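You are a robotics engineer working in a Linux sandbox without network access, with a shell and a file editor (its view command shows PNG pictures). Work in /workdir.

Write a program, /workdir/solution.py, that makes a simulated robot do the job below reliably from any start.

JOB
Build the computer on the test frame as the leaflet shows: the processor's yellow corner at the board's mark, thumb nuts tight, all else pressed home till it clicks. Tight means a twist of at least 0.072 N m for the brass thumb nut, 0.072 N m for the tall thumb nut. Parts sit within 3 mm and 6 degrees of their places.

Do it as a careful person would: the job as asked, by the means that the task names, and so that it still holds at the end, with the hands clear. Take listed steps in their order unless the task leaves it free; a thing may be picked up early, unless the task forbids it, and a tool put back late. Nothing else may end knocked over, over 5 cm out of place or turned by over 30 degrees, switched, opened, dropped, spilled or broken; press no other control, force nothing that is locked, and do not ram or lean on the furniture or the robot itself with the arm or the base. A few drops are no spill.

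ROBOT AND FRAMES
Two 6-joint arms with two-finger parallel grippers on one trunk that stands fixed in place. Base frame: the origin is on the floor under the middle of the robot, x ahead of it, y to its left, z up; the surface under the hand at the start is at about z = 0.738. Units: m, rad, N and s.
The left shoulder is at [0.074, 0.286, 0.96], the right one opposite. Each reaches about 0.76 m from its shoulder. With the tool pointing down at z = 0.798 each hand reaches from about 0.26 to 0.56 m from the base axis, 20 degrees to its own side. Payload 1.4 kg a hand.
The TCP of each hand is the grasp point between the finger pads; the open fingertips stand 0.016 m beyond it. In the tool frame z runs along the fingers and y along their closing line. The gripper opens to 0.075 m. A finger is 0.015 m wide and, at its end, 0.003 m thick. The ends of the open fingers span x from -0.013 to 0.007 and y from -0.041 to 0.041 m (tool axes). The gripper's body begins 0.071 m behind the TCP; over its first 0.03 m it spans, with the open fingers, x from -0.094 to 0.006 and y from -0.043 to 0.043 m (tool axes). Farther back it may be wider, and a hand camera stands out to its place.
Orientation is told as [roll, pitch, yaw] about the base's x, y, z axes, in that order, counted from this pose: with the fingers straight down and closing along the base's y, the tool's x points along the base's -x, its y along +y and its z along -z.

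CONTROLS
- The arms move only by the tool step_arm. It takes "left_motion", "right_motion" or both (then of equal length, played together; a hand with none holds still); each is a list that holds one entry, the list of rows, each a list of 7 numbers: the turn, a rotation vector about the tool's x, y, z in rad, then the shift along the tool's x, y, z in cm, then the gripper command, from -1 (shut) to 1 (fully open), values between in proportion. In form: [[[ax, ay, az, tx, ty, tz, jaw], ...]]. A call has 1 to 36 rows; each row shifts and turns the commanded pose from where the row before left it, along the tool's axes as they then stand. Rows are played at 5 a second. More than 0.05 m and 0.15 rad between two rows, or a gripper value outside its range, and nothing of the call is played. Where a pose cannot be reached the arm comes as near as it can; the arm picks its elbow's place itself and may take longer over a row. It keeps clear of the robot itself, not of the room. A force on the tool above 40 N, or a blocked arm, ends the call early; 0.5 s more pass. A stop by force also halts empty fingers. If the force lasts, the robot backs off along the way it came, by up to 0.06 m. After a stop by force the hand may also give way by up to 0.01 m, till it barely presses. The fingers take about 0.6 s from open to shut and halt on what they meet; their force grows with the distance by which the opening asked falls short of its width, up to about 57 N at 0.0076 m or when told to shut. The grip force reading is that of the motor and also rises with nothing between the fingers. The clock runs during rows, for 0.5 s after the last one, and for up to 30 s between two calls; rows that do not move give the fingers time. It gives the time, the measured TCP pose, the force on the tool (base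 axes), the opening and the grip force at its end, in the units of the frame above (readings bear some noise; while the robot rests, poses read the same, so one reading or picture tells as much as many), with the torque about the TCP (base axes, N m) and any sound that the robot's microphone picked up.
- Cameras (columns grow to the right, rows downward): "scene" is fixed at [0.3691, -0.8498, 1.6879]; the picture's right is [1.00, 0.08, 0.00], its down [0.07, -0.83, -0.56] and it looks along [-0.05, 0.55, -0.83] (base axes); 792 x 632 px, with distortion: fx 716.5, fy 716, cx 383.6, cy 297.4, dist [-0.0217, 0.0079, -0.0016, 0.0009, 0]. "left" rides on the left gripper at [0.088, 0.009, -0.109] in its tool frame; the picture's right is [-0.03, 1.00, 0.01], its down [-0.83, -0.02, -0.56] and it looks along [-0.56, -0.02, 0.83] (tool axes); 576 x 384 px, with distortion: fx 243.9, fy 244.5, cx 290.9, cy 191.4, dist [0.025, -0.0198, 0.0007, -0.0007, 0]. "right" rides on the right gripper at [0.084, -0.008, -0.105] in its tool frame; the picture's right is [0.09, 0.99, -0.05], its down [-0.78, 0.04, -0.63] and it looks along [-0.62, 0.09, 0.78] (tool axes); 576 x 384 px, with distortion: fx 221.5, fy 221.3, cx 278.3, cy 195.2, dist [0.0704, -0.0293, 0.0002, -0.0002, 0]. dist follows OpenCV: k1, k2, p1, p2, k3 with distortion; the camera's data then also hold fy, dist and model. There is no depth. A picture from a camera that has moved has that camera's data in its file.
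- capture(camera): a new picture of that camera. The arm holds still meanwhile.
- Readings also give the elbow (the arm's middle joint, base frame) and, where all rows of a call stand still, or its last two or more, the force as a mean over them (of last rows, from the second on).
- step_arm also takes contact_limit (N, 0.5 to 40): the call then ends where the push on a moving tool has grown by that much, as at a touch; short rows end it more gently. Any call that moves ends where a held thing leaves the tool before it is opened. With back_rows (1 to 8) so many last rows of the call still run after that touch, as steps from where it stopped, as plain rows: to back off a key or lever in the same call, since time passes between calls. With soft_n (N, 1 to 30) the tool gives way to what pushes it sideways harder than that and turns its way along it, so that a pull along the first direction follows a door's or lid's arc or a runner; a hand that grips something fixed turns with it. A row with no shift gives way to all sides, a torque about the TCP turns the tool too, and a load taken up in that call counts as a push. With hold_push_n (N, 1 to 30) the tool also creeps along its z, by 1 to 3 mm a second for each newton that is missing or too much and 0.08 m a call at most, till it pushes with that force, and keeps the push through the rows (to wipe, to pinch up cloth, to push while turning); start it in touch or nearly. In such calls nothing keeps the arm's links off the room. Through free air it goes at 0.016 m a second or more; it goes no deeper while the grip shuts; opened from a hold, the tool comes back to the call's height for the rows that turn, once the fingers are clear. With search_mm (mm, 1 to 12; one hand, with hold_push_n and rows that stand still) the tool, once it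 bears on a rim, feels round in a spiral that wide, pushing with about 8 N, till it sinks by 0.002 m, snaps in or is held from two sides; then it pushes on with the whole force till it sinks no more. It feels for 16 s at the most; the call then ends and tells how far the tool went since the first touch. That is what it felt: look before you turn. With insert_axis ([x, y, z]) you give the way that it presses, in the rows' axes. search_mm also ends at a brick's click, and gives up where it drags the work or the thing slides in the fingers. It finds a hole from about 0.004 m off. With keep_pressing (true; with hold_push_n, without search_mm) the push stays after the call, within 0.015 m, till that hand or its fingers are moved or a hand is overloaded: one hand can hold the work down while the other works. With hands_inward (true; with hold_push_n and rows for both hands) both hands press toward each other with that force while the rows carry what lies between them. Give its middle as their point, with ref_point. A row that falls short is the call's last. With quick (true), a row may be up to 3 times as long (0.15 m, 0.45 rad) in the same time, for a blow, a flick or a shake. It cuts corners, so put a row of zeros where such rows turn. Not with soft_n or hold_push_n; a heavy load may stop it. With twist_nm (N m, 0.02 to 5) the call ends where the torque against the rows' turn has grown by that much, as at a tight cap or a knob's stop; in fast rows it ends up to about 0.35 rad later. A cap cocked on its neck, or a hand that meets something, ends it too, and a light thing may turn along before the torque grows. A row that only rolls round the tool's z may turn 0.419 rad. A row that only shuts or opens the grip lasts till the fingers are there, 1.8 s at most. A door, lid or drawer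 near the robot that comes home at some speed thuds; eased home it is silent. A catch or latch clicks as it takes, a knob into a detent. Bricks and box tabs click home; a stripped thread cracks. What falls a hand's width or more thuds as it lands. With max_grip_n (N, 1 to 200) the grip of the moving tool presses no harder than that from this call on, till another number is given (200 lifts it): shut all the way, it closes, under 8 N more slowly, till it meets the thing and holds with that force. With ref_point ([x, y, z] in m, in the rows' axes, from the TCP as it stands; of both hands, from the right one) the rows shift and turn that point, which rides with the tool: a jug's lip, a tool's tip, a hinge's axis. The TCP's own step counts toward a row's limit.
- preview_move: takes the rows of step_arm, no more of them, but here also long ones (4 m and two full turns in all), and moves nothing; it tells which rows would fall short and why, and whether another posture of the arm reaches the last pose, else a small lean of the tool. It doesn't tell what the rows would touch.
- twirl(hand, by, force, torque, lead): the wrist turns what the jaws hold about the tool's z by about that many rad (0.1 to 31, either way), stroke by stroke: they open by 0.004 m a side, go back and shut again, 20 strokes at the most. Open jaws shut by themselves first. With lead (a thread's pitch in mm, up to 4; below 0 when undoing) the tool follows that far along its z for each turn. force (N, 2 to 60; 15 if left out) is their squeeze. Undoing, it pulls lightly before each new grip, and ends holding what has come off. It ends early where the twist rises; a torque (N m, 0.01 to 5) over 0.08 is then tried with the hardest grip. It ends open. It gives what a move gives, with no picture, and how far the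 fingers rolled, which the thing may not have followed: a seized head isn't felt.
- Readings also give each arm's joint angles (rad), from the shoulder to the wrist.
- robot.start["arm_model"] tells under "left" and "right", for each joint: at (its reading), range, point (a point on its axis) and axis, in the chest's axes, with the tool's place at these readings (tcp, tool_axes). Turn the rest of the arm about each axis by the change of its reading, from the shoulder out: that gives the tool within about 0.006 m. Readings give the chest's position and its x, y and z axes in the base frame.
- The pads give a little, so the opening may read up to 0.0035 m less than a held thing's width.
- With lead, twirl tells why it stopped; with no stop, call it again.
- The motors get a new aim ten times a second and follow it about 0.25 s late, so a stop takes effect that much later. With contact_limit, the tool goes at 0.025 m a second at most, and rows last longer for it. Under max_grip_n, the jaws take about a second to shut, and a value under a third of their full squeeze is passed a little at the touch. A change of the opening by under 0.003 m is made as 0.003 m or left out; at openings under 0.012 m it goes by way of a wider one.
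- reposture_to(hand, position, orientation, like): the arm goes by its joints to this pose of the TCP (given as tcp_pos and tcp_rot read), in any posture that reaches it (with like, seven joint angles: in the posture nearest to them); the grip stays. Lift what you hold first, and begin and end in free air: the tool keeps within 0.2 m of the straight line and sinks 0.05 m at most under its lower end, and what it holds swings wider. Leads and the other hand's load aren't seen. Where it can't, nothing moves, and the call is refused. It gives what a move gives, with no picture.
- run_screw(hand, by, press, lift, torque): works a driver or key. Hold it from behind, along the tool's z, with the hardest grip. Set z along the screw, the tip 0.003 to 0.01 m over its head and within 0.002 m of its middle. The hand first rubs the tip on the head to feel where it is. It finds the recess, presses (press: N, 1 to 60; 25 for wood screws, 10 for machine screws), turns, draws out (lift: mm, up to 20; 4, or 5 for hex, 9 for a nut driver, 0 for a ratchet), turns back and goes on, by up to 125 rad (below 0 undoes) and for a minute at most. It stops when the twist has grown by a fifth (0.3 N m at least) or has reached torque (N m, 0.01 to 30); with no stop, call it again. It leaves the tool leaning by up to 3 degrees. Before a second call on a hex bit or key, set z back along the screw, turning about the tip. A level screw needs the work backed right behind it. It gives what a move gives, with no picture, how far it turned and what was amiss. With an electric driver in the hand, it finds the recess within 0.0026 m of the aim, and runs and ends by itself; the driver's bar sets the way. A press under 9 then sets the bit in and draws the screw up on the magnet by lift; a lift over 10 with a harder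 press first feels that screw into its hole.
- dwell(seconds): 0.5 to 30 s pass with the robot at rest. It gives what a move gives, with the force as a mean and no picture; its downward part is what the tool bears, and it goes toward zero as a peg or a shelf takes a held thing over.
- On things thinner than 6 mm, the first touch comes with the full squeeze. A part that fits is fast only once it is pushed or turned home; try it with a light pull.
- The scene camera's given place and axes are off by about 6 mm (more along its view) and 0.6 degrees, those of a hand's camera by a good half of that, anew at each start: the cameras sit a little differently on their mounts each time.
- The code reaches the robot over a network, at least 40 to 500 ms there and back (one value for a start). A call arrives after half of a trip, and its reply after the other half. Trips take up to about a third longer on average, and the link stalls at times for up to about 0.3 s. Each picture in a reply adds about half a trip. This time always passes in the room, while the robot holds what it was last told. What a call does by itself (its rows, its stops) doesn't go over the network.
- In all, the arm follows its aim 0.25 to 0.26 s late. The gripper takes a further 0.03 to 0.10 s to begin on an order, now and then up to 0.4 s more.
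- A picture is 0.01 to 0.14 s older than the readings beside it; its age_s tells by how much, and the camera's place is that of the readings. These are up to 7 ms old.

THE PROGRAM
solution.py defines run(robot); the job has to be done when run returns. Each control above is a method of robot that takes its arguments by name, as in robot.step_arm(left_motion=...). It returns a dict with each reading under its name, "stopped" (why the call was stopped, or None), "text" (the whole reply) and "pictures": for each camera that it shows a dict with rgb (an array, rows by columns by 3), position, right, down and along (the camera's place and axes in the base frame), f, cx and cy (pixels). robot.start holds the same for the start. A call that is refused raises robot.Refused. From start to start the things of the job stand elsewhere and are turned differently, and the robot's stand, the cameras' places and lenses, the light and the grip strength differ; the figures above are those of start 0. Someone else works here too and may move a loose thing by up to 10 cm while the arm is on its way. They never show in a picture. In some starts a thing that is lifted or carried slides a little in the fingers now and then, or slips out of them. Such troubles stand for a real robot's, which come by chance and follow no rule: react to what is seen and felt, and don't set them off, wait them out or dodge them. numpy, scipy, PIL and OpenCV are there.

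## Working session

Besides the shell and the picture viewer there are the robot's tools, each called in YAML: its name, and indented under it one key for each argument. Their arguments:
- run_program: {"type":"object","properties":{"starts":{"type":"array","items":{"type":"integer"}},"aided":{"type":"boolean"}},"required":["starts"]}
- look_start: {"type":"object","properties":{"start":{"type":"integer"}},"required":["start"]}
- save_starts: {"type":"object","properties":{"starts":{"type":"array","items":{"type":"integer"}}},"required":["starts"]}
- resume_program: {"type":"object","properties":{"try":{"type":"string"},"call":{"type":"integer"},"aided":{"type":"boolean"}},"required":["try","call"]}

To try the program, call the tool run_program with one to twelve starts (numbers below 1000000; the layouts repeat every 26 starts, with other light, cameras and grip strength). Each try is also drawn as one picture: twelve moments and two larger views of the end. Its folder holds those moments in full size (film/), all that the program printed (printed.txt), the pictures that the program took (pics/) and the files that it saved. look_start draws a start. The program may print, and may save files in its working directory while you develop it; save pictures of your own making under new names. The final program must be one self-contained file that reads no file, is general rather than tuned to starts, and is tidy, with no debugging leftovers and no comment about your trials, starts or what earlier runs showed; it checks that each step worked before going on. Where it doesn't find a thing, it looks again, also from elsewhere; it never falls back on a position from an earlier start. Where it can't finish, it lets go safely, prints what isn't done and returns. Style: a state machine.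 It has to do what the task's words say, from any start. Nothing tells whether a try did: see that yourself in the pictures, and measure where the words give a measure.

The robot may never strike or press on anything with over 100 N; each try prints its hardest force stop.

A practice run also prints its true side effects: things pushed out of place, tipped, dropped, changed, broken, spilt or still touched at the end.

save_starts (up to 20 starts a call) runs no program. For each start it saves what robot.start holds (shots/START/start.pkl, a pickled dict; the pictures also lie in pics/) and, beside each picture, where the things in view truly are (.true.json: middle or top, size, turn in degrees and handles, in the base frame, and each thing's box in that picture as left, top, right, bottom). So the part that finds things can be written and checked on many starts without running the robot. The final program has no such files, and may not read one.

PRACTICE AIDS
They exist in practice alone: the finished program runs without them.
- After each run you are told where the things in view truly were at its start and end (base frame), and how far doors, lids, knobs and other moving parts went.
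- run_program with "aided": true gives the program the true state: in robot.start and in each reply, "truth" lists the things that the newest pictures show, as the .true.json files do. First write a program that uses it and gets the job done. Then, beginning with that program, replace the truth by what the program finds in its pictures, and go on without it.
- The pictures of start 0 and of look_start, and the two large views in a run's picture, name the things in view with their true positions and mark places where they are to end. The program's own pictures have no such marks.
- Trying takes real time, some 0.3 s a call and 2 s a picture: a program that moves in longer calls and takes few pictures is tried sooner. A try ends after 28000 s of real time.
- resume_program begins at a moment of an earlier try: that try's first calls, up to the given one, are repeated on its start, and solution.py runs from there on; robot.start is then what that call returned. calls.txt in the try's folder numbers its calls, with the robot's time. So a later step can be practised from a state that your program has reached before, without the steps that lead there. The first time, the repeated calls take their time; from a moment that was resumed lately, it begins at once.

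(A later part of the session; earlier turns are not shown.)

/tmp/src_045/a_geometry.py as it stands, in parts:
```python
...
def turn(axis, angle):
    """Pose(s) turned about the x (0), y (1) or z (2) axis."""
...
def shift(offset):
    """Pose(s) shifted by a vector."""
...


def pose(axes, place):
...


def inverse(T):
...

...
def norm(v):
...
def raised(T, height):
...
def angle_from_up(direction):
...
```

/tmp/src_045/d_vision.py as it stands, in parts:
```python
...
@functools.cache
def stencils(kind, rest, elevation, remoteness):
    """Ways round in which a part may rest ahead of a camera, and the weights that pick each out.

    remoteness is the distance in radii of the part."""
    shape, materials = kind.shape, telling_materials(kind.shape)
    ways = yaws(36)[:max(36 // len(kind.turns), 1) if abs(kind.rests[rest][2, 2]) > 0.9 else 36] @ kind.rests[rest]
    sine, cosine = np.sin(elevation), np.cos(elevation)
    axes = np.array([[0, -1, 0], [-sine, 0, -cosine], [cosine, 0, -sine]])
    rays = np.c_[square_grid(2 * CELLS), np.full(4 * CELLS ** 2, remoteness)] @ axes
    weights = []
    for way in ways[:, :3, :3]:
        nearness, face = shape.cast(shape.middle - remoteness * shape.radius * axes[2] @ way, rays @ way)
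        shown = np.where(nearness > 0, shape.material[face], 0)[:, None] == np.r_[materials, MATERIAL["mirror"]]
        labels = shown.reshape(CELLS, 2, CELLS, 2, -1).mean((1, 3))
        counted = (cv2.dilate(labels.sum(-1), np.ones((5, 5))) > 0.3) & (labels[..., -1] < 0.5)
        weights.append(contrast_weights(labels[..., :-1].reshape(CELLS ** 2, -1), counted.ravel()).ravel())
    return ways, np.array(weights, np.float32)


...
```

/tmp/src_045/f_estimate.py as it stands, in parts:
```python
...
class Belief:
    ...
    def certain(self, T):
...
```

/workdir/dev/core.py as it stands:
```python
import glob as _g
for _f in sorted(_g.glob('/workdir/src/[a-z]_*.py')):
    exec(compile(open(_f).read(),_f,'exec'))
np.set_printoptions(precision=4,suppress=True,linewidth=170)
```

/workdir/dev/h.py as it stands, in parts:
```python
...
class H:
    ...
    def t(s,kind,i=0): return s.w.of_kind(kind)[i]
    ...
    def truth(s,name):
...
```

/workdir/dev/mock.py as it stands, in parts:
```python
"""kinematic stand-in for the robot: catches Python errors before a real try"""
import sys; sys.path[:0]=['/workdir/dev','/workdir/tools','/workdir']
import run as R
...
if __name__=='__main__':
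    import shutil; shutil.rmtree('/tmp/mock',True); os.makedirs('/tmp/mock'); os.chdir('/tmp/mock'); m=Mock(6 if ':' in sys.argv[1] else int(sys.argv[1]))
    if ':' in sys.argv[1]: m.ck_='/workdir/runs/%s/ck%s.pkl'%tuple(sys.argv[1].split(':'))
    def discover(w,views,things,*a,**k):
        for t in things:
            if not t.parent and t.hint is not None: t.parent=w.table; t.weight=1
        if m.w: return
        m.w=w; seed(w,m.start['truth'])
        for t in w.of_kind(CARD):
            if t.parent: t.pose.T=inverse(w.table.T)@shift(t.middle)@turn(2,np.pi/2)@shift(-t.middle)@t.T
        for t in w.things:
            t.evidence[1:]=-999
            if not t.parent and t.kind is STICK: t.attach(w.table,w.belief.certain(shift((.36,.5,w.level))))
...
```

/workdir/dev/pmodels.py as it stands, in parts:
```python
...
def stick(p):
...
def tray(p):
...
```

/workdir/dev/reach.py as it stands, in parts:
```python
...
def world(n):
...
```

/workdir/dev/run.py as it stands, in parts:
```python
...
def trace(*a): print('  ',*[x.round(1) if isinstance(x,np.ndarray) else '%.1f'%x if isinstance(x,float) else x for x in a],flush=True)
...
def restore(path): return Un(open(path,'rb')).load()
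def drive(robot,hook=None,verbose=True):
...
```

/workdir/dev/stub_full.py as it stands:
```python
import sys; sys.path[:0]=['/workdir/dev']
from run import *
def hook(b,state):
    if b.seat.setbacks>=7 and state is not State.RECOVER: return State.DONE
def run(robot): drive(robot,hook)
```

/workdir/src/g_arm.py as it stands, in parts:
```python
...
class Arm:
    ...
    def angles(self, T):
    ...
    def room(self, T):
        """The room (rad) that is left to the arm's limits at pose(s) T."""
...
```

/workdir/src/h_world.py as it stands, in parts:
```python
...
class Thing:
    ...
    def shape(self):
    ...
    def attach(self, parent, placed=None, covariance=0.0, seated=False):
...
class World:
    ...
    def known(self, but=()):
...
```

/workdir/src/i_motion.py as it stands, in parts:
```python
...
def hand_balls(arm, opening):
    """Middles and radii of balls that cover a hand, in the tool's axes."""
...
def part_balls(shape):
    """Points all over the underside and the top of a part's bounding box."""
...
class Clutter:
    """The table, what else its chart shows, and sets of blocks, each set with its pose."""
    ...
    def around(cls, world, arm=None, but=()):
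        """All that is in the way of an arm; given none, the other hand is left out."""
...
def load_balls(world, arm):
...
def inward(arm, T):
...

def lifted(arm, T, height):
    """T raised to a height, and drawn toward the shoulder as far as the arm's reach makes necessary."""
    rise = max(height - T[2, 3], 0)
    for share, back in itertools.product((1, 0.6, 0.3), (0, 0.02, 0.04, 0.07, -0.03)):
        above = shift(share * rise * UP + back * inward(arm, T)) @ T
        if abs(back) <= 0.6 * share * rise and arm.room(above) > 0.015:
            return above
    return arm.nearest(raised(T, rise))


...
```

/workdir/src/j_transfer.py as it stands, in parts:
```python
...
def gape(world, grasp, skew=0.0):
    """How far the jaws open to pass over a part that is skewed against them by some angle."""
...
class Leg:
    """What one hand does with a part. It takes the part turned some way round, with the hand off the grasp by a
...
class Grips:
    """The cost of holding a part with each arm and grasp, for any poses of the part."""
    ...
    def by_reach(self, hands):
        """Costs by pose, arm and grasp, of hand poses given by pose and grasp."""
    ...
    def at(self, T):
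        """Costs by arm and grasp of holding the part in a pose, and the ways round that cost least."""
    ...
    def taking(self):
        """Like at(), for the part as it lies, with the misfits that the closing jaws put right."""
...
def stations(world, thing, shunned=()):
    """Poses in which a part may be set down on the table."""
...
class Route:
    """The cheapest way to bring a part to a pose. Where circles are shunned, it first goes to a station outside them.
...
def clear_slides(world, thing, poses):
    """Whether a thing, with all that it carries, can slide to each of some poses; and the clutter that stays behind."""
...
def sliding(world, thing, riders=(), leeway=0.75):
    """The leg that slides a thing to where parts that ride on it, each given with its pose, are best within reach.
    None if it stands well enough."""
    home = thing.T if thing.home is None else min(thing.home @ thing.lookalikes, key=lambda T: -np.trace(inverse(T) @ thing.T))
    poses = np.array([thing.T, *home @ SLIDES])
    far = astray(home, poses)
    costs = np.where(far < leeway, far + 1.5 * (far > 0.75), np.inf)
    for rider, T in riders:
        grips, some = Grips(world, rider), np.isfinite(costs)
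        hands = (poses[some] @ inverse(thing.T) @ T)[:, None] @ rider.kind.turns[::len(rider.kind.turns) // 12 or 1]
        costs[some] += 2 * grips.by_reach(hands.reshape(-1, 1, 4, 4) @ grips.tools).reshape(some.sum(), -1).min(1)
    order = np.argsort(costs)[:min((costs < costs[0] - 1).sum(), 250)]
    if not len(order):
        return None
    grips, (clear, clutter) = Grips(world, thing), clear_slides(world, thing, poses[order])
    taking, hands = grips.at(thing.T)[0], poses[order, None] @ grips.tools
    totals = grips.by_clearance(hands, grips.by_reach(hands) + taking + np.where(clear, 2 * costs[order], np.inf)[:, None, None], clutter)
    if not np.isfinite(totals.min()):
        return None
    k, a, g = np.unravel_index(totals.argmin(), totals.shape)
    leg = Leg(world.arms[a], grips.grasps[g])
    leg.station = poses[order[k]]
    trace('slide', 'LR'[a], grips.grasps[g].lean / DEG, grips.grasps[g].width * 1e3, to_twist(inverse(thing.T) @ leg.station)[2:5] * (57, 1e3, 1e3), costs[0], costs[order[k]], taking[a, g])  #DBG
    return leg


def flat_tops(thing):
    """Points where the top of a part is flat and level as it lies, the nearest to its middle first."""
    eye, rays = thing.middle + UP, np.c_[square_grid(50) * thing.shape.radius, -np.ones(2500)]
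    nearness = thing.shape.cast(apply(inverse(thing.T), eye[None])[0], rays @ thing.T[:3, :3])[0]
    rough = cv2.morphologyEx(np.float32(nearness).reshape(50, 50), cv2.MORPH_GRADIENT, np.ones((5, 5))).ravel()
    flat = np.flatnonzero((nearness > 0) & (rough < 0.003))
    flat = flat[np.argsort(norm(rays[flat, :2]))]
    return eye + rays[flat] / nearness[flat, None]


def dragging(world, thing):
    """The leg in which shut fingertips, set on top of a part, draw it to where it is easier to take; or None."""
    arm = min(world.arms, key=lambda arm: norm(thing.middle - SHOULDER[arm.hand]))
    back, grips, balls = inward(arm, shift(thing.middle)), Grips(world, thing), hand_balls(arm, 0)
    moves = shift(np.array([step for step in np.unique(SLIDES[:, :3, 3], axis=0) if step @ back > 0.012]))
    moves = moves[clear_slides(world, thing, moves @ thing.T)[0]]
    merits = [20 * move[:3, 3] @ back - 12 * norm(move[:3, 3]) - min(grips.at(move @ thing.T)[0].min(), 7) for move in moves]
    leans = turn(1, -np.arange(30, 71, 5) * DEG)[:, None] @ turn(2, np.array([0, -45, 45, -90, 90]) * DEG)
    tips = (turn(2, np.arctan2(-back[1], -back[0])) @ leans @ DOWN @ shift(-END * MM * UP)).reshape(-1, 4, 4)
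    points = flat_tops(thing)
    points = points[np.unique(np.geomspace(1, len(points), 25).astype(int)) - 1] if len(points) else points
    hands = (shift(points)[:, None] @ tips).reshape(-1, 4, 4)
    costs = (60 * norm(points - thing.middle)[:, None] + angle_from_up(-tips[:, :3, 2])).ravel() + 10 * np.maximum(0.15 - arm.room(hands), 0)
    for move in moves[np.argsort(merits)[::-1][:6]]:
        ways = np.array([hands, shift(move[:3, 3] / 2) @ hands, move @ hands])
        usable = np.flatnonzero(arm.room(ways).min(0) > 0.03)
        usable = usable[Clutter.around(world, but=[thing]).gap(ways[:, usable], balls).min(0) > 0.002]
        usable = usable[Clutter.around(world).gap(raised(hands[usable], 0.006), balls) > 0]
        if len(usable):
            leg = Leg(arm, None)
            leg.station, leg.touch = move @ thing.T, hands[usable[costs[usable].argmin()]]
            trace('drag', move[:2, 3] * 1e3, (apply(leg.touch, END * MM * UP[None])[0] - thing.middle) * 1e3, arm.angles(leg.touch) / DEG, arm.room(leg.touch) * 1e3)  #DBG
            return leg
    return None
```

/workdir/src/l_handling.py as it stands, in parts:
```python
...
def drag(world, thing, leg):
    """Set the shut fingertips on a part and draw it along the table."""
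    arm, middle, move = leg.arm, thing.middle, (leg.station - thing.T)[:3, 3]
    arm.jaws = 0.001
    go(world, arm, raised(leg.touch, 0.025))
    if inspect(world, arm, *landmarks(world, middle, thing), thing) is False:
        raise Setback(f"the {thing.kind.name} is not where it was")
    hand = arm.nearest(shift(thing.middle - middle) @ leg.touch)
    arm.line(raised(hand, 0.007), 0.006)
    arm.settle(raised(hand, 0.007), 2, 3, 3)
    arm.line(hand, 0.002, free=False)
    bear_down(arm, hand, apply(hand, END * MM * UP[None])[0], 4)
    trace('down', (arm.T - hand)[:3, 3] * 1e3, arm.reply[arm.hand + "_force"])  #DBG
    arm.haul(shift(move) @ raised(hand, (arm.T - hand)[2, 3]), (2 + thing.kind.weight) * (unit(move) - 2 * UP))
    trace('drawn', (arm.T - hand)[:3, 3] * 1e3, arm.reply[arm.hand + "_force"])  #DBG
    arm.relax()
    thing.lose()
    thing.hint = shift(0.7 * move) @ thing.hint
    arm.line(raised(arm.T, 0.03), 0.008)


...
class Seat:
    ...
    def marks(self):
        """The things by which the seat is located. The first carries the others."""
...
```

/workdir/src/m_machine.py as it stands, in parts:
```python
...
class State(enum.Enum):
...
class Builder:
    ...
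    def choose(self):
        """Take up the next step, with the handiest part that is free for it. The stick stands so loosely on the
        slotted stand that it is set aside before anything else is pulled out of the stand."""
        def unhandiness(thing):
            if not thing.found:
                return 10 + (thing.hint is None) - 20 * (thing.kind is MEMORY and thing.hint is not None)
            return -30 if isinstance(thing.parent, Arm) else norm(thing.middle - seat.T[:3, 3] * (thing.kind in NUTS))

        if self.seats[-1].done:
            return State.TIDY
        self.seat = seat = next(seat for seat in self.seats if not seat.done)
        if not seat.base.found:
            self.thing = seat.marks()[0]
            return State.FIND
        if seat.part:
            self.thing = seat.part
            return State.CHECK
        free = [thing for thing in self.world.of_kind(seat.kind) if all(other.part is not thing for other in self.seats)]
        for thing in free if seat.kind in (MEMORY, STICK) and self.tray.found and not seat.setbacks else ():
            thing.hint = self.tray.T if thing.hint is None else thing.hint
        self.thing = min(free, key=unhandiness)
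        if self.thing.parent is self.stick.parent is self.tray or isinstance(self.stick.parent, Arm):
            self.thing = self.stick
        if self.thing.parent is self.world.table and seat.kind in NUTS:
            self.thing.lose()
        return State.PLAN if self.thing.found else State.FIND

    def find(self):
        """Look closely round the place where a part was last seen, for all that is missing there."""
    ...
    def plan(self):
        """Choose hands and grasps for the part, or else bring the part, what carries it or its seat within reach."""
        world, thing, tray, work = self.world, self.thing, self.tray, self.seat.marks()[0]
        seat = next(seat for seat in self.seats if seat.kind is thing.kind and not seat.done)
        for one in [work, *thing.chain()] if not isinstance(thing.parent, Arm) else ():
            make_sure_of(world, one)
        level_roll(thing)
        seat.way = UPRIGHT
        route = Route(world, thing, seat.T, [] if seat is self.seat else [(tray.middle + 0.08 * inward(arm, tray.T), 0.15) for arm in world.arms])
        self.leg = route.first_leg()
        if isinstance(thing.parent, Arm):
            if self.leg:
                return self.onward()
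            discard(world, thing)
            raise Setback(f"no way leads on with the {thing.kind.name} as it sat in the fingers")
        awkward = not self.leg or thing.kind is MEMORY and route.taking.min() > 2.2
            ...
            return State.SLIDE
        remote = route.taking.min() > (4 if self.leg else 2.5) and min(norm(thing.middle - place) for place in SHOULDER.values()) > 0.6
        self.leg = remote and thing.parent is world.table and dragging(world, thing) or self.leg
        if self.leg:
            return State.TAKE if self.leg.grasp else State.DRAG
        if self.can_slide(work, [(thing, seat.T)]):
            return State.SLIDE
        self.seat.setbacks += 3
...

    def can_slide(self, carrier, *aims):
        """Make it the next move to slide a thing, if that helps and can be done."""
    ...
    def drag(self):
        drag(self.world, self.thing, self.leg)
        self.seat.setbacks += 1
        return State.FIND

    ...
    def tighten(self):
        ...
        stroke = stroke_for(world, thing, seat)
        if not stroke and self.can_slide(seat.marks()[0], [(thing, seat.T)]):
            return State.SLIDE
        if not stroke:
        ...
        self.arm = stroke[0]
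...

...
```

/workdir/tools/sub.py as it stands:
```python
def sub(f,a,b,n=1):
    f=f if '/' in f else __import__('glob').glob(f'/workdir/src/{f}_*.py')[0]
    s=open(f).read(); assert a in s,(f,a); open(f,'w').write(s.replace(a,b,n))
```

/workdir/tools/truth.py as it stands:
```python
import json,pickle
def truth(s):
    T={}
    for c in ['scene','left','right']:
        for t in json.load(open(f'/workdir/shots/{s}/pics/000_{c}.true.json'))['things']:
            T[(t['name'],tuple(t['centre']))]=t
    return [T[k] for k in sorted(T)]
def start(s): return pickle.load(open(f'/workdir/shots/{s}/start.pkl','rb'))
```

run_program:
  starts: [285,267,289,262]
  aided: true

```text
start 285: the program ran to its end; ended at 342 s after 121 calls; force stops 0; side effects: none; picture: runs/050_start285/film.png
truly, at the start (base frame, m): test frame middle [0.565, 0.275, 0.766], turned 7.0 degrees; mainboard middle [0.584, 0.509, 0.764], turned 129.0 degrees; processor middle [0.343, -0.004, 0.762], turned -68.0 degrees; heat sink middle [0.603, -0.278, 0.766], turned -25.0 degrees; brass thumb nut middle [0.393, 0.379, 0.755], turned 166.0 degrees; brass thumb nut middle [0.431, 0.399, 0.755], turned -93.0 degrees; brass thumb nut middle [0.505, -0.109, 0.755], turned 107.0 degrees; brass thumb nut middle [0.404, 0.571, 0.755], turned -44.0 degrees; storage module middle [0.358, 0.278, 0.756], turned -21.0 degrees; tall thumb nut middle [0.363, -0.112, 0.755], turned 103.0 degrees; tall thumb nut middle [0.437, 0.504, 0.755], turned 42.0 degrees; cooling fan middle [0.757, -0.165, 0.756], turned 25.0 degrees; fan guard middle [0.439, -0.188, 0.753], turned -81.0 degrees; memory module middle [0.501, -0.002, 0.768], turned 103.0 degrees; memory module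 middle [0.555, 0.014, 0.768], turned -76.0 degrees; network card middle [0.644, 0.093, 0.753], turned 111.0 degrees
truly, at the end (base frame, m): test frame middle [0.565, 0.275, 0.766], turned 7.0 degrees; mainboard middle [0.584, 0.509, 0.764], turned 129.0 degrees; processor middle [0.343, -0.004, 0.762], turned -68.0 degrees; heat sink middle [0.603, -0.278, 0.766], turned -25.0 degrees; brass thumb nut middle [0.393, 0.379, 0.755], turned 166.0 degrees; brass thumb nut middle [0.431, 0.399, 0.755], turned -93.0 degrees; brass thumb nut middle [0.505, -0.109, 0.755], turned 107.0 degrees; brass thumb nut middle [0.404, 0.571, 0.755], turned -44.0 degrees; storage module middle [0.358, 0.278, 0.756], turned -21.0 degrees; tall thumb nut middle [0.363, -0.112, 0.755], turned 103.0 degrees; tall thumb nut middle [0.437, 0.504, 0.755], turned 42.0 degrees; cooling fan middle [0.752, -0.165, 0.756], turned 25.0 degrees; fan guard middle [0.439, -0.188, 0.753], turned -81.0 degrees; memory module middle [0.501, -0.002, 0.768], turned 103.0 degrees; memory module middle [0.555, 0.014, 0.768], turned -76.0 degrees; network card middle [0.644, 0.093, 0.753], turned 111.0 degrees

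start 267: the program ran to its end; ended at 236 s after 101 calls; force stops 0; side effects: tc fan is still touched; picture: runs/050_start267/film.png
truly, at the start (base frame, m): test frame middle [0.527, 0.138, 0.767], turned 166.0 degrees; mainboard middle [0.577, 0.402, 0.764], turned -178.0 degrees; processor middle [0.385, 0.021, 0.763], turned -111.0 degrees; heat sink middle [0.503, -0.107, 0.766], turned -85.0 degrees; brass thumb nut middle [0.416, 0.244, 0.756], turned -77.0 degrees; brass thumb nut middle [0.486, 0.286, 0.756], turned 110.0 degrees; brass thumb nut middle [0.35, -0.166, 0.756], turned -20.0 degrees; brass thumb nut middle [0.467, 0.33, 0.756], turned 51.0 degrees; storage module middle [0.398, 0.168, 0.757], turned 176.0 degrees; tall thumb nut middle [0.46, 0.407, 0.755], turned 44.0 degrees; tall thumb nut middle [0.501, -0.347, 0.755], turned -45.0 degrees; cooling fan middle [0.756, -0.242, 0.757], turned 29.0 degrees; fan guard middle [0.365, -0.261, 0.754], turned 36.0 degrees; memory module middle [0.639, -0.164, 0.769], turned 101.0 degrees; memory module middle [0.67, -0.158, 0.769], turned 101.0 degrees; network card middle [0.599, -0.338, 0.754], turned 21.0 degrees
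truly, at the end (base frame, m): test frame middle [0.527, 0.138, 0.767], turned 166.0 degrees; mainboard middle [0.577, 0.402, 0.764], turned -178.0 degrees; processor middle [0.385, 0.021, 0.763], turned -111.0 degrees; heat sink middle [0.503, -0.107, 0.766], turned -85.0 degrees; brass thumb nut middle [0.416, 0.244, 0.756], turned -77.0 degrees; brass thumb nut middle [0.486, 0.286, 0.756], turned 110.0 degrees; brass thumb nut middle [0.35, -0.166, 0.756], turned -20.0 degrees; brass thumb nut middle [0.467, 0.33, 0.756], turned 51.0 degrees; storage module middle [0.398, 0.168, 0.757], turned 176.0 degrees; tall thumb nut middle [0.46, 0.407, 0.755], turned 44.0 degrees; tall thumb nut middle [0.501, -0.347, 0.755], turned -45.0 degrees; cooling fan middle [0.671, -0.288, 0.781], turned 29.0 degrees; fan guard middle [0.365, -0.261, 0.754], turned 36.0 degrees; memory module middle [0.639, -0.164, 0.769], turned 101.0 degrees; memory module middle [0.67, -0.158, 0.769], turned 101.0 degrees; network card middle [0.599, -0.338, 0.754], turned 21.0 degrees

start 289: the program ran to its end; ended at 201 s after 88 calls; force stops 0; side effects: none; picture: runs/050_start289/film.png
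truly, at the start (base frame, m): test frame middle [0.502, 0.043, 0.754], turned 158.0 degrees; mainboard middle [0.642, 0.385, 0.752], turned -113.0 degrees; processor middle [0.353, -0.167, 0.749], turned 110.0 degrees; heat sink middle [0.764, -0.36, 0.754], turned -78.0 degrees; brass thumb nut middle [0.358, 0.151, 0.743], turned 48.0 degrees; brass thumb nut middle [0.32, 0.167, 0.743], turned 1.0 degrees; brass thumb nut middle [0.459, 0.271, 0.743], turned 85.0 degrees; brass thumb nut middle [0.45, 0.342, 0.743], turned 13.0 degrees; storage module middle [0.435, -0.187, 0.744], turned 176.0 degrees; tall thumb nut middle [0.554, -0.312, 0.743], turned -165.0 degrees; tall thumb nut middle [0.366, -0.342, 0.743], turned 61.0 degrees; cooling fan middle [0.511, -0.391, 0.744], turned 4.0 degrees; fan guard middle [0.41, -0.462, 0.742], turned 41.0 degrees; memory module middle [0.568, -0.198, 0.756], turned 82.0 degrees; memory module middle [0.6, -0.203, 0.756], turned 82.0 degrees; network card middle [0.358, -0.259, 0.742], turned 119.0 degrees
truly, at the end (base frame, m): test frame middle [0.502, 0.043, 0.754], turned 158.0 degrees; mainboard middle [0.642, 0.385, 0.752], turned -113.0 degrees; processor middle [0.353, -0.167, 0.749], turned 110.0 degrees; heat sink middle [0.713, -0.366, 0.765], turned -80.0 degrees; brass thumb nut middle [0.358, 0.151, 0.743], turned 48.0 degrees; brass thumb nut middle [0.32, 0.167, 0.743], turned 1.0 degrees; brass thumb nut middle [0.459, 0.271, 0.743], turned 85.0 degrees; brass thumb nut middle [0.45, 0.342, 0.743], turned 13.0 degrees; storage module middle [0.435, -0.187, 0.744], turned 176.0 degrees; tall thumb nut middle [0.554, -0.312, 0.743], turned -165.0 degrees; cooling fan middle [0.511, -0.391, 0.744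], turned 4.0 degrees; fan guard middle [0.41, -0.462, 0.742], turned 41.0 degrees; memory module middle [0.568, -0.198, 0.756], turned 82.0 degrees; memory module middle [0.6, -0.203, 0.756], turned 82.0 degrees; network card middle [0.358, -0.259, 0.742], turned 119.0 degrees; yellow boot stick middle [0.542, -0.218, 0.762], turned -107.0 degrees

start 262: the program ran to its end; ended at 238 s after 108 calls; force stops 0; side effects: tc board is still touched; picture: runs/050_start262/film.png
truly, at the start (base frame, m): test frame middle [0.52, 0.021, 0.766], turned -130.0 degrees; mainboard middle [0.762, 0.15, 0.763], turned -146.0 degrees; processor middle [0.325, -0.021, 0.761], turned 23.0 degrees; heat sink middle [0.364, -0.109, 0.766], turned -158.0 degrees; brass thumb nut middle [0.262, -0.037, 0.754], turned 102.0 degrees; brass thumb nut middle [0.61, 0.3, 0.754], turned 90.0 degrees; brass thumb nut middle [0.682, 0.411, 0.754], turned -108.0 degrees; brass thumb nut middle [0.217, -0.08, 0.754], turned -12.0 degrees; storage module middle [0.259, -0.256, 0.755], turned -172.0 degrees; tall thumb nut middle [0.575, 0.229, 0.754], turned 173.0 degrees; tall thumb nut middle [0.657, 0.285, 0.754], turned 46.0 degrees; cooling fan middle [0.26, -0.434, 0.755], turned 12.0 degrees; fan guard middle [0.319, -0.189, 0.753], turned -26.0 degrees; memory module middle [0.46, -0.205, 0.768], turned -142.0 degrees; memory module middle [0.48, -0.232, 0.768], turned 38.0 degrees; network card middle [0.409, -0.372, 0.753], turned -143.0 degrees
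truly, at the end (base frame, m): test frame middle [0.52, 0.021, 0.766], turned -130.0 degrees; mainboard middle [0.691, 0.175, 0.794], turned -151.0 degrees; processor middle [0.325, -0.021, 0.761], turned 23.0 degrees; heat sink middle [0.364, -0.109, 0.766], turned -158.0 degrees; brass thumb nut middle [0.262, -0.037, 0.754], turned 102.0 degrees; brass thumb nut middle [0.61, 0.3, 0.754], turned 90.0 degrees; brass thumb nut middle [0.682, 0.411, 0.754], turned -108.0 degrees; brass thumb nut middle [0.217, -0.08, 0.754], turned -12.0 degrees; storage module middle [0.259, -0.256, 0.755], turned -172.0 degrees; tall thumb nut middle [0.575, 0.229, 0.754], turned 173.0 degrees; tall thumb nut middle [0.657, 0.285, 0.754], turned 46.0 degrees; cooling fan middle [0.26, -0.434, 0.755], turned 12.0 degrees; fan guard middle [0.319, -0.189, 0.753], turned -26.0 degrees; memory module middle [0.46, -0.205, 0.768], turned -142.0 degrees; memory module middle [0.48, -0.232, 0.768], turned 38.0 degrees; network card middle [0.409, -0.372, 0.753], turned -143.0 degrees
```

```bash
cd /workdir && python tools/brief.py 285 267 289 262
```

```text
050_start285
t0 : SURV@2 {scale 0.944 missing ['memory module']} {drag [-160. 0.] [-3. -3. 6.5] [ 15.3 74.3 -35.6 -87.6 -3. 86.9] 149.3}
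t178 coolin: DRAG@71 {down [2. 1.1 3.6] [1.3, 1.8, 4.2]} {drawn [-168.5 -3.4 -10. ] [6.6, 1.3, -1.6]} FIND@80 {found [ 743. -166. 764.] up [0. 0. 1.] w0.47 cinf} {drag [-160. 0.] [-1. -1. 6.6] [ 15.6 73.8 -34.6 -88.2 -3.1 86.7] 157.3} DRAG@85 {down [2.1 0.1 3.4] [-6.7, -2.0, 5.9]} {drawn [-169. -2.8 -9.9] [5.6, 1.1, -1.4]} FIND@95 {found [ 743. -166. 764.] up [0. 0. 1.] w0.47 cinf} {drag [-160. 0.] [-1. -1. 6.6] [ 15.6 73.6 -34.2 -88.4 -3.1 86.7] 160.2} DRAG@99 {down [1.7 1.6 4.3] [0.0, 0.7, 5.0]} {drawn [-168.6 -2.7 -9.6] [5.7, 1.5, -1.8]} FIND@108 {found [ 744. -167. 764.] up [0. 0. 1.] w0.45 cinf} {drag [-160. 0.] [-1. -1. 6.6] [ 15.5 73.8 -34.6 -88.2 -3.1 86.7] 157.1} DRAG@112 {down [1.9 1.3 3.4] [-6.8, -1.5, 5.4]} {drawn [-168.7 -3.1 -9.7] [5.9, 1.0, 0.0]} {END @121 t342 real271}
050_start267
t0 : SURV@2 {scale 0.942 missing ['memory module']} {drag [-77.9 -45. ] [-5. -1. 6.5] [ 0.9 76.8 -35.9 -95.6 3.8 -87.4] 147}
t163 coolin: DRAG@70 {down [2.7 0.8 6.7] [7.2, -0.2, 2.5]} {drawn [-80.3 -48.2 6.6] [4.9, 0.6, 1.6]} FIND@78 {found [ 688. -278. 756.] up [-0. 0. 1.] w0.48 cinf} TAKE@82 3.9 R45[0,0,8]= hcinf {END @101 t236 real229}
050_start289
t0 : SURV@2 {scale 0.943 missing []} {drag [-120. 0.] [ 1.3 1.3 11.6] [ -8.6 75.2 -33.4 -96. 3.4 -87.7] 165.}
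t143 heat s: DRAG@70 {down [ 1.4 -0.2 1.8] [-1.1, -0.2, 4.5]} {drawn [-135.9 2.4 -24.4] [6.0, 0.0, 0.1]} FIND@80 {END @88 t201 real198}
050_start262
t0 : SURV@2 {scale 0.988 missing []} {drag [-52. 30.] [ -3. 9.1 -11. ] [-14.3 79.8 -38.6 -95.3 2.9 -87.4] 12}
t154 mainbo: DRAG@70 {down [ 3. -1.1 2.4] [3.3, -0.8, 3.5]} {drawn [-51.5 36.2 2.6] [4.2, -3.1, 7.4]} FIND@80 {found [713. 206. 767.] up [0. 0. 1.] w0.60 cinf} {drag [-15.6 -9. ] [ 3. -3. -10.9] [-13.3 70.9 -33.1 -76.8 3. -85.8] 16} DRAG@84 {down [0.1 0.4 1.3] [-0.3, 0.7, 5.2]} {drawn [-18.1 -13.4 2.4] [5.4, 0.2, 7.6]} FIND@92 {found [696. 196. 767.] up [0. 0. 1.] w0.64 cinf} TAKE@96 11.6 L40[0,-36,6]=~7 hcinf {END @108 t238 real235}
```

```bash
cd /workdir && cat > /tmp/e.py <<'EOF'
import sys; sys.path[:0]=['/workdir/tools']
from sub import sub
f='/workdir/src/j_transfer.py'; s=open(f).read(); s=s[:s.index('def flat_tops')]+'''def dragging(world, thing):
    """The leg in which shut fingertips, set behind a part or a ledge of it, draw it nearer. None if there is none."""
    arm = min(world.arms, key=lambda arm: norm(thing.middle - SHOULDER[arm.hand]))
    back, grips, balls = inward(arm, shift(thing.middle)), Grips(world, thing), hand_balls(arm, 0)
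    leans = turn(1, -np.array([40, 50, 56]) * DEG)[:, None] @ turn(2, np.array([-90, 90]) * DEG)
    tips = (turn(2, np.arctan2(-back[1], -back[0])) @ leans @ DOWN @ shift(-END * MM * UP)).reshape(-1, 4, 4)
    behind, heights = np.arange(-0.01, min(thing.shape.radius, 0.04) + 0.025, 0.003), world.level + np.arange(0.001, 0.04, 0.0015)
    part, best, best_merit = Clutter(world.level, [(thing.T, thing.shape.blocks)]), None, -np.inf
    for way in turn(2, np.arange(-75, 76, 15) * DEG)[:, :3, :3] @ back:
        moves = shift(np.outer((0.025, 0.05, 0.075), way))
        clear = clear_slides(world, thing, moves @ thing.T)[0]
        if not clear.any():
            continue
        move = moves[clear][-1]
        gain = 40 * move[:3, 3] @ back - 0.3 * min(grips.at(move @ thing.T)[0].min(), 7)
        for tip in tips:
            hands = shift((thing.middle * (1, 1, 0) - np.outer(behind, way))[:, None] + np.outer(heights, UP)) @ tip
            hands = hands[np.arange(len(behind)), (part.gap(hands, balls, 0.001) > 0).argmax(1)]
            ledges = np.maximum.accumulate(hands[:, 2, 3]) - hands[:, 2, 3]
            passage = shift(np.outer((0, 0.5, 1), move[:3, 3]))[:, None] @ raised(hands, 0.002)
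            usable = (arm.room(passage).min(0) > 0.02) & (grips.clutter.gap(passage, balls).min(0) > 0.002)
            merits = np.where(usable, gain + 500 * np.minimum(ledges, 0.008) - 20 * behind + tip[2, 2] ** 2, -np.inf)
            if merits.max() > best_merit:
                best, best_merit = Leg(arm, None), merits.max()
                best.station, best.touch = move @ thing.T, hands[merits.argmax()]
                best.note = move[:2, 3] * 1e3, behind[merits.argmax()] * 1e3, ledges[merits.argmax()] * 1e3, angle_from_up(-tip[:3, 2]) / DEG, arm.room(best.touch) * 1e3  #DBG
    trace('drag', *best.note if best else ())  #DBG
    return best
'''
open(f,'w').write(s)
sub('l','''"""Set the shut fingertips on a part and draw it along the table."""''','''"""Draw a part along the table with the shut fingertips."""''')
sub('m','''        drag(self.world, self.thing, self.leg)
        self.seat.setbacks += 1
''','''        drag(self.world, self.thing, self.leg)
        self.seat.setbacks += 0.5
''')
sub('m','''(4 if self.leg else 2.5)''','''(4.5 + 2 * thing.kind.weight if self.leg else 2.5)''')
EOF
python /tmp/e.py; for n in 25 7 3 2; do python dev/mock.py $n t | grep -v '^$' | tail -n +3 | grep -v "CHOOSE\|down\|drawn" | cut -c1-150 | head -3; done
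```

```text
@64 t102 real1 PLAN cooling fan 
   drag [-49.2  56.6] 41.0 10.5 56.0 32.4
@64 t102 real2 DRAG cooling fan 
@64 t101 real1 PLAN cooling fan 
   drag [-70.6 -25.4] 38.0 4.5 56.0 39.8
@64 t101 real2 DRAG cooling fan 
@64 t101 real1 PLAN heat sink 
@64 t101 real1 TAKE heat sink 11.4 R50[0,-22,23]_L50[0,0,22]=~7
   held [0.2 0.  0.4] cinf
@64 t101 real1 PLAN mainboard 
   drag [-73.3  15.7] -7.0 3.0 56.0 149.8
@64 t101 real6 DRAG mainboard 
```

```bash
cd /workdir && grep -n "TIGHTEN" runs/048_start260/printed.txt | head -2; sed -n 135,147p runs/048_start260/calls.txt | cut -c1-130
```

```text
43:@116 t239 real234 TIGHTEN brass thumb nut 
96:@317 t578 real621 TIGHTEN brass thumb nut 
135 273.9 s step_arm
136 276.7 s step_arm
137 277.0 s capture
138 278.2 s step_arm
139 279.3 s step_arm
140 280.5 s step_arm
141 283.4 s step_arm
142 284.6 s step_arm
143 287.4 s step_arm
144 288.6 s step_arm
145 291.4 s step_arm
146 292.4 s step_arm
147 295.2 s step_arm
```

```bash
cd /workdir && cat >> dev/run.py <<'EOF'
def layout_of(robot):
    from truth import truth
    c=lambda T:np.array([t['centre'][:2] for t in T if t['name'] in('test frame','mainboard')]).ravel()
    return min(range(26),key=lambda n:abs(c(truth(n))-c(robot.start['truth'])).sum())
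def plan_hook(only=None,stop=(),loose=(),limit=7):
    """only: numbers of the seats to do; loose: seats whose nuts are not tightened"""
    def hook(b,state):
        if state is State.SURVEY and only is not None:
            for k,s in enumerate(b.seats[:max(only)]): s.done|=k not in only
        if only is not None and b.seats[max(only)].done and max(only)<15: return State.DONE
        if state is State.TIGHTEN and b.seats.index(b.seat) in loose: b.seat.tight=True; b.seat.wound=12; return State.CHECK
        if state in stop or b.seat.setbacks>=limit and state is not State.RECOVER: return State.DONE
    return hook
EOF
cat > solution.py <<'EOF'
import sys; sys.path[:0]=['/workdir/dev']
from run import *
def run(robot): drive(robot,plan_hook([10],[State.INSERT],limit=4) if layout_of(robot)==25 else plan_hook())
EOF
for n in 4 20; do python dev/mock.py $n t | grep -v '^$' | grep -i "slide\|drag\|Trace\|Error\|:\|END" | cut -c1-150 | head -12; done
```

```text
   slide L 50.0 21.5 [ 19.9 -34.    0. ] 4.3 2.7 0.9
@782 t1201 real9 SLIDE mainboard 
plan: no way brings the brass thumb nut to its seat
plan: no way brings the brass thumb nut to its seat
END @807 t1250 real39 
tighten: no hand can turn the brass thumb nut
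tighten: no hand can turn the brass thumb nut
tighten: no hand can turn the brass thumb nut
tighten: no hand can turn the brass thumb nut
tighten: no hand can turn the brass thumb nut
tighten: no hand can turn the brass thumb nut
tighten: no hand can turn the brass thumb nut
END @662 t1156 real18 
```

```bash
cd /workdir && cat > /tmp/e.py <<'EOF'
import sys; sys.path[:0]=['/workdir/tools']
from sub import sub
sub('i','''def lifted(arm''','''def remoteness(T):
    """How far pose(s) lie from the nearer shoulder, seen from above."""
    return np.min([norm(T[..., :2, 3] - place[:2]) for place in SHOULDER.values()], 0)


def lifted(arm''')
sub('j','''.reshape(some.sum(), -1).min(1)
''','''.reshape(some.sum(), -1).min(1)
        costs += 40 * np.maximum(remoteness(poses @ inverse(thing.T) @ T) - 0.54, 0) * (rider.kind in NUTS)
''')
sub('m','''min(norm(thing.middle - place) for place in SHOULDER.values()) > 0.6''','''remoteness(thing.T) > 0.56''')
sub('m','''        remote = ''','''        if thing.kind in NUTS and remoteness(seat.T) > 0.585 and self.can_slide(work, [(thing, seat.T)]):
            return State.SLIDE
        remote = ''')
sub('m','''        if self.can_slide(work, [(thing, seat.T)]):''','''        if any(self.can_slide(work, [(thing, seat.T)], leeway) for leeway in (0.75, 4)):''')
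sub('m','''self.can_slide(seat.marks()[0], [(thing, seat.T)]):''','''self.can_slide(seat.marks()[0], [(thing, seat.T)], 4):''')
sub('m','''        self.seat = seat = next(seat for seat in self.seats if not seat.done)
''','''        if self.seat.done:
            first, *later = [seat for seat in self.seats if not seat.done]
            self.seat = min([first, *(seat for seat in later if seat.kind is first.kind in NUTS)], key=remoteness_of)
        seat = self.seat
''')
sub('m','''            self.seat = min([first, *(seat for seat in later if seat.kind is first.kind in NUTS)], key=remoteness_of)
''','''            alike = [seat for seat in later if seat.kind is first.kind and seat.kind in NUTS and seat.base.found]
            self.seat = min([first, *alike], key=lambda seat: remoteness(seat.T)) if alike else first
''')
sub('d','''def stencils(kind, rest, elevation, remoteness):''','''def stencils(kind, rest, elevation, remoteness):''')
s=open('/workdir/src/d_vision.py').read().replace('remoteness is the distance in radii of the part','radii is its distance, in radii of the part').replace('remoteness','radii'); open('/workdir/src/d_vision.py','w').write(s)
sub('/workdir/dev/mock.py','''t.parent=w.table; t.weight=1''','''t.attach(w.table,w.belief.certain(t.hint)); t.weight=1''')
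EOF
python /tmp/e.py; cp solution.py /tmp/sol.py; cp dev/stub_full.py solution.py; sed -i "s#shutil.rmtree('/tmp/mock',True); os.makedirs('/tmp/mock'); os.chdir('/tmp/mock')#D='/tmp/mock'+sys.argv[1][:3]; shutil.rmtree(D,True); os.makedirs(D); os.chdir(D)#" dev/mock.py
cat > tools/mk.sh <<'EOF'
#!/bin/bash
python /workdir/dev/mock.py $1 t 2>&1 | grep "slide \|drag \|Trace\|Error\|:\|END\|stroke . [4-9][0-9]" | cut -c1-110 | tr -s ' ' | uniq -c | tr -s ' ' | sed 's/^ 1 //' | head -14 | tr '\n' '|' | sed "s/^/$1: /"; echo; rm -rf /tmp/mock$1
EOF
chmod +x tools/mk.sh; echo 4 9 12 14 20 22 19 2 | xargs -n1 -P2 tools/mk.sh
```

```text
9: Traceback (most recent call last):|AttributeError: 'NoneType' object has no attribute 'T'|END @85 t139 real2 |
12: Traceback (most recent call last):|AttributeError: 'NoneType' object has no attribute 'T'|END @85 t143 real2 |
4: Traceback (most recent call last):|AttributeError: 'NoneType' object has no attribute 'T'|END @347 t578 real4 |
14: Traceback (most recent call last):|AttributeError: 'NoneType' object has no attribute 'T'|END @594 t1027 real9 |
20: Traceback (most recent call last):|AttributeError: 'NoneType' object has no attribute 'T'|END @610 t1060 real14 |
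22: Traceback (most recent call last):|AttributeError: 'NoneType' object has no attribute 'T'|END @597 t1054 real11 |
19: Traceback (most recent call last):|AttributeError: 'NoneType' object has no attribute 'T'|END @598 t1047 real9 |
2: drag [-73.3 15.7] -7.0 3.0 56.0 149.8|Traceback (most recent call last):|AttributeError: 'NoneType' object has no attribute 'T'|END @97 t164 real6 |
```

```bash
cd /workdir && python dev/mock.py 9 t | grep -v '^$' | tail -16 | cut -c1-170
```

```text
    was=state; state=b.step(state)
                     ~~~~~~^^^^^^^
  File "/workdir/src/m_machine.py", line 76, in step
    return getattr(self, state.value)()
           ~~~~~~~~~~~~~~~~~~~~~~~~~~^^
  File "/workdir/src/m_machine.py", line 161, in plan
    route = Route(world, thing, seat.T, [] if seat is self.seat else [(tray.middle + 0.08 * inward(arm, tray.T), 0.15) for arm in world.arms])
                                                                       ^^^^^^^^^^^
  File "/workdir/src/h_world.py", line 34, in middle
    return apply(self.T, self.shape.middle[None])[0]
                 ^^^^^^
  File "/workdir/src/h_world.py", line 22, in T
    return self.parent.T @ self.pose.T
           ^^^^^^^^^^^^^
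AttributeError: 'NoneType' object has no attribute 'T'
END @85 t139 real2 
```

```bash
cd /workdir && cat > /tmp/e.py <<'EOF'
import sys; sys.path[:0]=['/workdir/tools']
from sub import sub
sub('m','''        seat = next(seat for seat in self.seats if seat.kind is thing.kind and not seat.done)
''','''        seat = next(seat for seat in [self.seat, *self.seats] if seat.kind is thing.kind)
''')
sub('m','''        route = Route(world, thing, seat.T, [] if seat is self.seat else [(tray.middle + 0.08 * inward(arm, tray.T), 0.15) for arm in world.arms])
''','''        shunned = [(tray.middle + 0.08 * inward(arm, tray.T), 0.15) for arm in world.arms if seat is not self.seat and tray.found]
        route = Route(world, thing, seat.T, shunned)
''')
sub('m','''        if self.thing.parent is self.stick.parent is self.tray or isinstance(self.stick.parent, Arm):''','''        if self.thing.parent is self.stick.parent is self.tray or isinstance(self.stick.parent, Arm):''')
EOF
python /tmp/e.py; echo 4 9 12 14 20 22 19 2 | xargs -n1 -P2 tools/mk.sh
```

```text
9: slide R 20.0 21.5 [-19.9 29.4 17. ] 3.0 1.0 0.5|slide R 20.0 21.5 [ 39.9 8.9 -16.8] 6.1 4.2 0.1|END @1930 t3209 real33 |
4: slide L 50.0 21.5 [-19.9 -29.4 -17. ] 5.5 2.2 0.9|slide L 50.0 21.5 [39.9 -8.9 15.3] 9.8 6.9 0.9|slide L 30.0 21.5 [ 29.7 -52.2 18.7] 6.9 3.9 1.0|slide L 40.0 21.5 [-49.8 60.5 -72.1] inf 0.0 2.1|END @2022 t3361 real45 |
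12: slide L 60.0 21.5 [ -9.9 -0. -34. ] 5.6 3.6 2.0| 2 plan: no way brings the tall thumb nut to its seat|END @1557 t2617 real40 |
14: slide L 50.0 21.5 [ 19.9 -29.4 -17. ] 4.8 3.7 1.3|END @1952 t3284 real38 |
20: slide L 60.0 21.5 [ 9.9 -17. -29.4] 5.9 4.6 1.2|drag [-72.1 -20.7] 17.0 10.5 40.0 295.0|drag [-72.5 -19.3] 17.0 10.5 40.0 170.0|drag [-73.9 -12.9] 11.0 3.0 50.0 27.5|END @2085 t3552 real54 |
22: slide L -20.0 7.6 [-19.9 -17. -29.4] 4.7 2.5 2.5|drag [-73.2 -16.1] 14.0 10.5 40.0 440.3|drag [-73.3 -16.1] 14.0 10.5 40.0 315.7|drag [-73.3 -16.1] 14.0 10.5 40.0 530.7|END @1898 t3278 real47 |
19: slide L 20.0 7.6 [-19.9 29.4 -17. ] 4.3 1.6 2.5|END @1877 t3184 real39 |
2: drag [-73.3 15.7] -7.0 3.0 56.0 149.8|find: no clear way for the left hand|slide R 50.0 21.5 [ 19.9 0. -34. ] 4.3 1.7 0.8|END @1865 t3225 real46 |
```

```bash
cd /workdir && for n in 12 22 2; do (python dev/mock.py $n t > /tmp/m$n.txt &) ; done; sleep 75; grep -B7 -A3 -m1 "no way" /tmp/m12.txt | cut -c1-120; grep -B2 -A22 -m1 "drag " /tmp/m22.txt | grep "^@\|drag\|found" | cut -c1-120; grep -B6 -m1 "no clear" /tmp/m2.txt
```

```text
   twist 10.3 -0.001
   twist 11.0 -0.001
@1543 t2590 real54 CHECK tall thumb nut 
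@1543 t2590 real54 CHOOSE  
@1543 t2590 real54 FIND tall thumb nut 
   found [ 348. -437.  752.] up [1. 0. 0.] w1.00 c999
@1547 t2598 real54 PLAN tall thumb nut 
plan: no way brings the tall thumb nut to its seat
@1547 t2598 real57 RECOVER tall thumb nut 
@1550 t2604 real58 FIND tall thumb nut 
   found [ 348. -437.  752.] up [1. 0. 0.] w1.00 c999
@1774 t3052 real53 CHOOSE  
@1774 t3052 real53 PLAN memory module 
   drag [-73.2 -16.1] 14.0 10.5 40.0 440.3
@1774 t3052 real60 DRAG memory module 
@1781 t3068 real60 FIND memory module 
   found [ 582. -185.  762.] up [0. 0. 1.] w1.00 c999
@1785 t3076 real61 CHOOSE  
@1785 t3076 real61 PLAN memory module 
@1785 t3076 real61 TAKE memory module 11.1 R50[25,0,23]=~21
@1791 t3090 real61 INSERT memory module 
@1803 t3111 real61 CHECK memory module 
@1803 t3111 real61 CHOOSE  
@1803 t3111 real61 PLAN memory module 
   drag [-73.3 -16.1] 14.0 10.5 40.0 315.7
@1803 t3111 real63 DRAG memory module 
@1810 t3128 real63 FIND memory module 
   found [ 611. -179.  762.] up [0. 0. 1.] w1.00 c999
@1814 t3137 real63 CHOOSE  
@1814 t3137 real63 PLAN memory module 
   twist 10.0 -0.000
   twist 10.6 0.000
   twist 11.1 0.000
@588 t1042 real19 CHECK brass thumb nut 
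@588 t1042 real19 CHOOSE  
@588 t1042 real19 FIND brass thumb nut 
find: no clear way for the left hand
```

```bash
cd /workdir && cat > /tmp/t.py <<'EOF'
import sys; sys.path[:0]=['/workdir/dev']
from run import *
b,s=restore('/tmp/mock12/ck1547.pkl'); w=b.world; t=b.thing
print(t.T.round(3))
for o in w.known([t]):
    g=Clutter(-9,[(o.T,o.shape.blocks)]).gap(t.T,part_balls(t.shape),.1)
    if g<.04: print(o.kind.name,(o.middle*1e3).round(),g)
G=Grips(w,t); print(G.taking()[0].min(),G.at(b.seat.T)[0].min(),remoteness(b.seat.T),len(stations(w,t)))
b,s=restore('/tmp/mock2/ck588.pkl'); w=b.world
for a in w.arms: print(a.hand,(a.T[:3,3]*1e3).round(),(a.q/DEG).round())
real=core.travel
def tr(w,arm,goal):
    c=Clutter.around(w,arm); print(arm.hand,(goal[:3,3]*1e3).round(),(arm.angles(goal)/DEG).round(),c.gap(np.array([arm.T,goal]),load_balls(w,arm))); real(w,arm,goal)
core.travel=tr
def fo(a,p,*k): a.q=a.angles(p[-1])
Arm.follow=fo; Arm.resync=lambda a:0
try: b.choose(); b.find()
except Exception as e: print(repr(e))
EOF
python /tmp/t.py
```

```text
[[-0.     0.07   0.998  0.331]
 [-0.    -0.998  0.07  -0.438]
 [ 1.     0.     0.     0.752]
 [ 0.     0.     0.     1.   ]]
network card [ 441. -442.  752.] 0.03862899172135644
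inf 0.27416183609920497 0.5501420981992566 208
left [500. 129. 834.] [-22.  41. -10. -51.   8.  24.]
right [ 179. -485.  990.] [-57.  -2.  14. -12.   0.  -0.]
left [595. 279. 812.] [ -9.  52. -17. -55.   9. -67.] [0.0229 0.03  ]
AttributeError("'NoneType' object has no attribute 'capture'")
```

```bash
cd /workdir && cat > /tmp/t.py <<'EOF'
import sys; sys.path[:0]=['/workdir/dev']
from run import *
b,s=restore('/tmp/mock12/ck1547.pkl'); w=b.world; t=b.thing
print(w.level,w.size); G=Grips(w,t); H=(t.T@t.kind.turns)[:,None]@G.tools; c=G.by_reach(H); print(np.isfinite(c).sum())
for k in np.argsort(c.ravel())[:40:5]:
    p,a,g=np.unravel_index(k,c.shape); balls=hand_balls(w.arms[a],gape(w,G.grasps[g])); balls[:, 3] += 0.03 * np.maximum(-balls[:, 2], 0)
    gs=[(round(Clutter(-9,[gr]).gap(H[p,g],balls)*1e3),i) for i,gr in enumerate(G.clutter.groups)]
    print(a,round(G.grasps[g].lean/DEG),c[p,a,g].round(1),round(Clutter(w.level,[]).gap(H[p,g],balls)*1e3,1),min(gs),(['trunk']+[o.kind.name for o in w.known([t])])[min(gs)[1]])
EOF
python /tmp/t.py
```

```text
0.75 0.9285714285714286
171
1 90 0.2 -2.0 (27, 4) network card
1 95 0.2 -2.4 (28, 4) network card
1 75 0.3 -2.4 (19, 4) network card
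1 70 0.3 -2.2 (15, 4) network card
1 115 0.4 -2.3 (30, 0) trunk
1 125 0.6 -2.2 (26, 0) trunk
1 130 0.7 -2.2 (22, 0) trunk
1 0 0.9 -4.3 (30, 0) trunk
```

```bash
cd /workdir && python - <<'EOF'
import sys; sys.path[:0]=['/workdir/tools']
from truth import truth
print([(t['name'][:5],t['centre'][2]) for t in truth(12)])
EOF
grep -n -A12 "def seed" dev/h.py | cut -c1-220
```

```text
[('brass', 0.756), ('brass', 0.756), ('brass', 0.756), ('brass', 0.756), ('cooli', 0.757), ('fan g', 0.754), ('heat ', 0.766), ('mainb', 0.764), ('memor', 0.769), ('memor', 0.769), ('netwo', 0.754), ('proce', 0.763), ('stora', 0.757), ('tall ', 0.755), ('tall ', 0.756), ('test ', 0.767)]
8:def seed(w,TT):
9-    f=[t for t in TT if t['name']=='test frame'][0]; w.scale.value[0]=f['size'][0]/.21; w.table.T=shift((0,0,f['foot_top_z'][0]))
10-    P=w.belief.P; P[w.scale.rows,w.scale.rows]=.004**2; P[w.table.rows,w.table.rows]*=.01
11-    for t in TT:
12-        th=next((x for x in w.things if x.kind.name in t['name'] and not x.parent),None)
13-        if th is None: continue
14-        R=turn(2,t['yaw']*DEG)@(ON_X_FACES[0] if t['tilt']>45 else np.eye(4))
15-        if th.kind is CARD: R=turn(2,t['yaw']*DEG)@ON_X_FACES[0]
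16-        T=shift(np.array(t['centre'])-R[:3,:3]@th.shape.middle)@R; T[2,3]+=t['foot_top_z'][0]-apply(T,th.shape.corners)[:,2].min()
17-        th.attach(w.table,w.table.placed()@(inverse(w.table.T)@T)); k=4 if th.kind is CARD else .05 if th.shape.radius>.1 else .5
18-        th.pose.loosen(th.play(shift(th.middle),(k,k,1),(.7,.7,.3)))
19-class H:
20-    def __init__(s,robot):
```

```bash
cd /workdir && cat > /tmp/e.py <<'EOF'
import sys; sys.path[:0]=['/workdir/tools']
from sub import sub
sub('/workdir/dev/h.py',"T[2,3]+=t['foot_top_z'][0]-","T[2,3]+=max(t['foot_top_z'][0],w.level)-")
sub('m','''(4.5 + 2 * thing.kind.weight if self.leg else 2.5) and remoteness(thing.T) > 0.56
        self.leg = remote and thing.parent is world.table and dragging(world, thing) or self.leg
''','''(4.5 + 2 * thing.kind.weight if self.leg else 2.5) and remoteness(thing.T) > 0.56
        if remote and thing.parent is world.table and not (thing.kind.perch and self.leg):
            self.leg = dragging(world, thing) or self.leg
''')
EOF
python /tmp/e.py; cp /tmp/sol.py solution.py; python dev/mock.py 25 t | grep -v '^$' | tail -5 | cut -c1-100; rm -rf /tmp/mock*; df -h /workdir | tail -1
```

```text
@75 t127 real3 CHOOSE  
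@75 t127 real3 PLAN cooling fan 
@75 t127 real3 TAKE cooling fan 7.0 R45[-24,0,8]=
   held [ 0.1  0.  -0. ] cinf
END @81 t139 real3 
/dev/vda        252G  5.7G   76G   7% /
```

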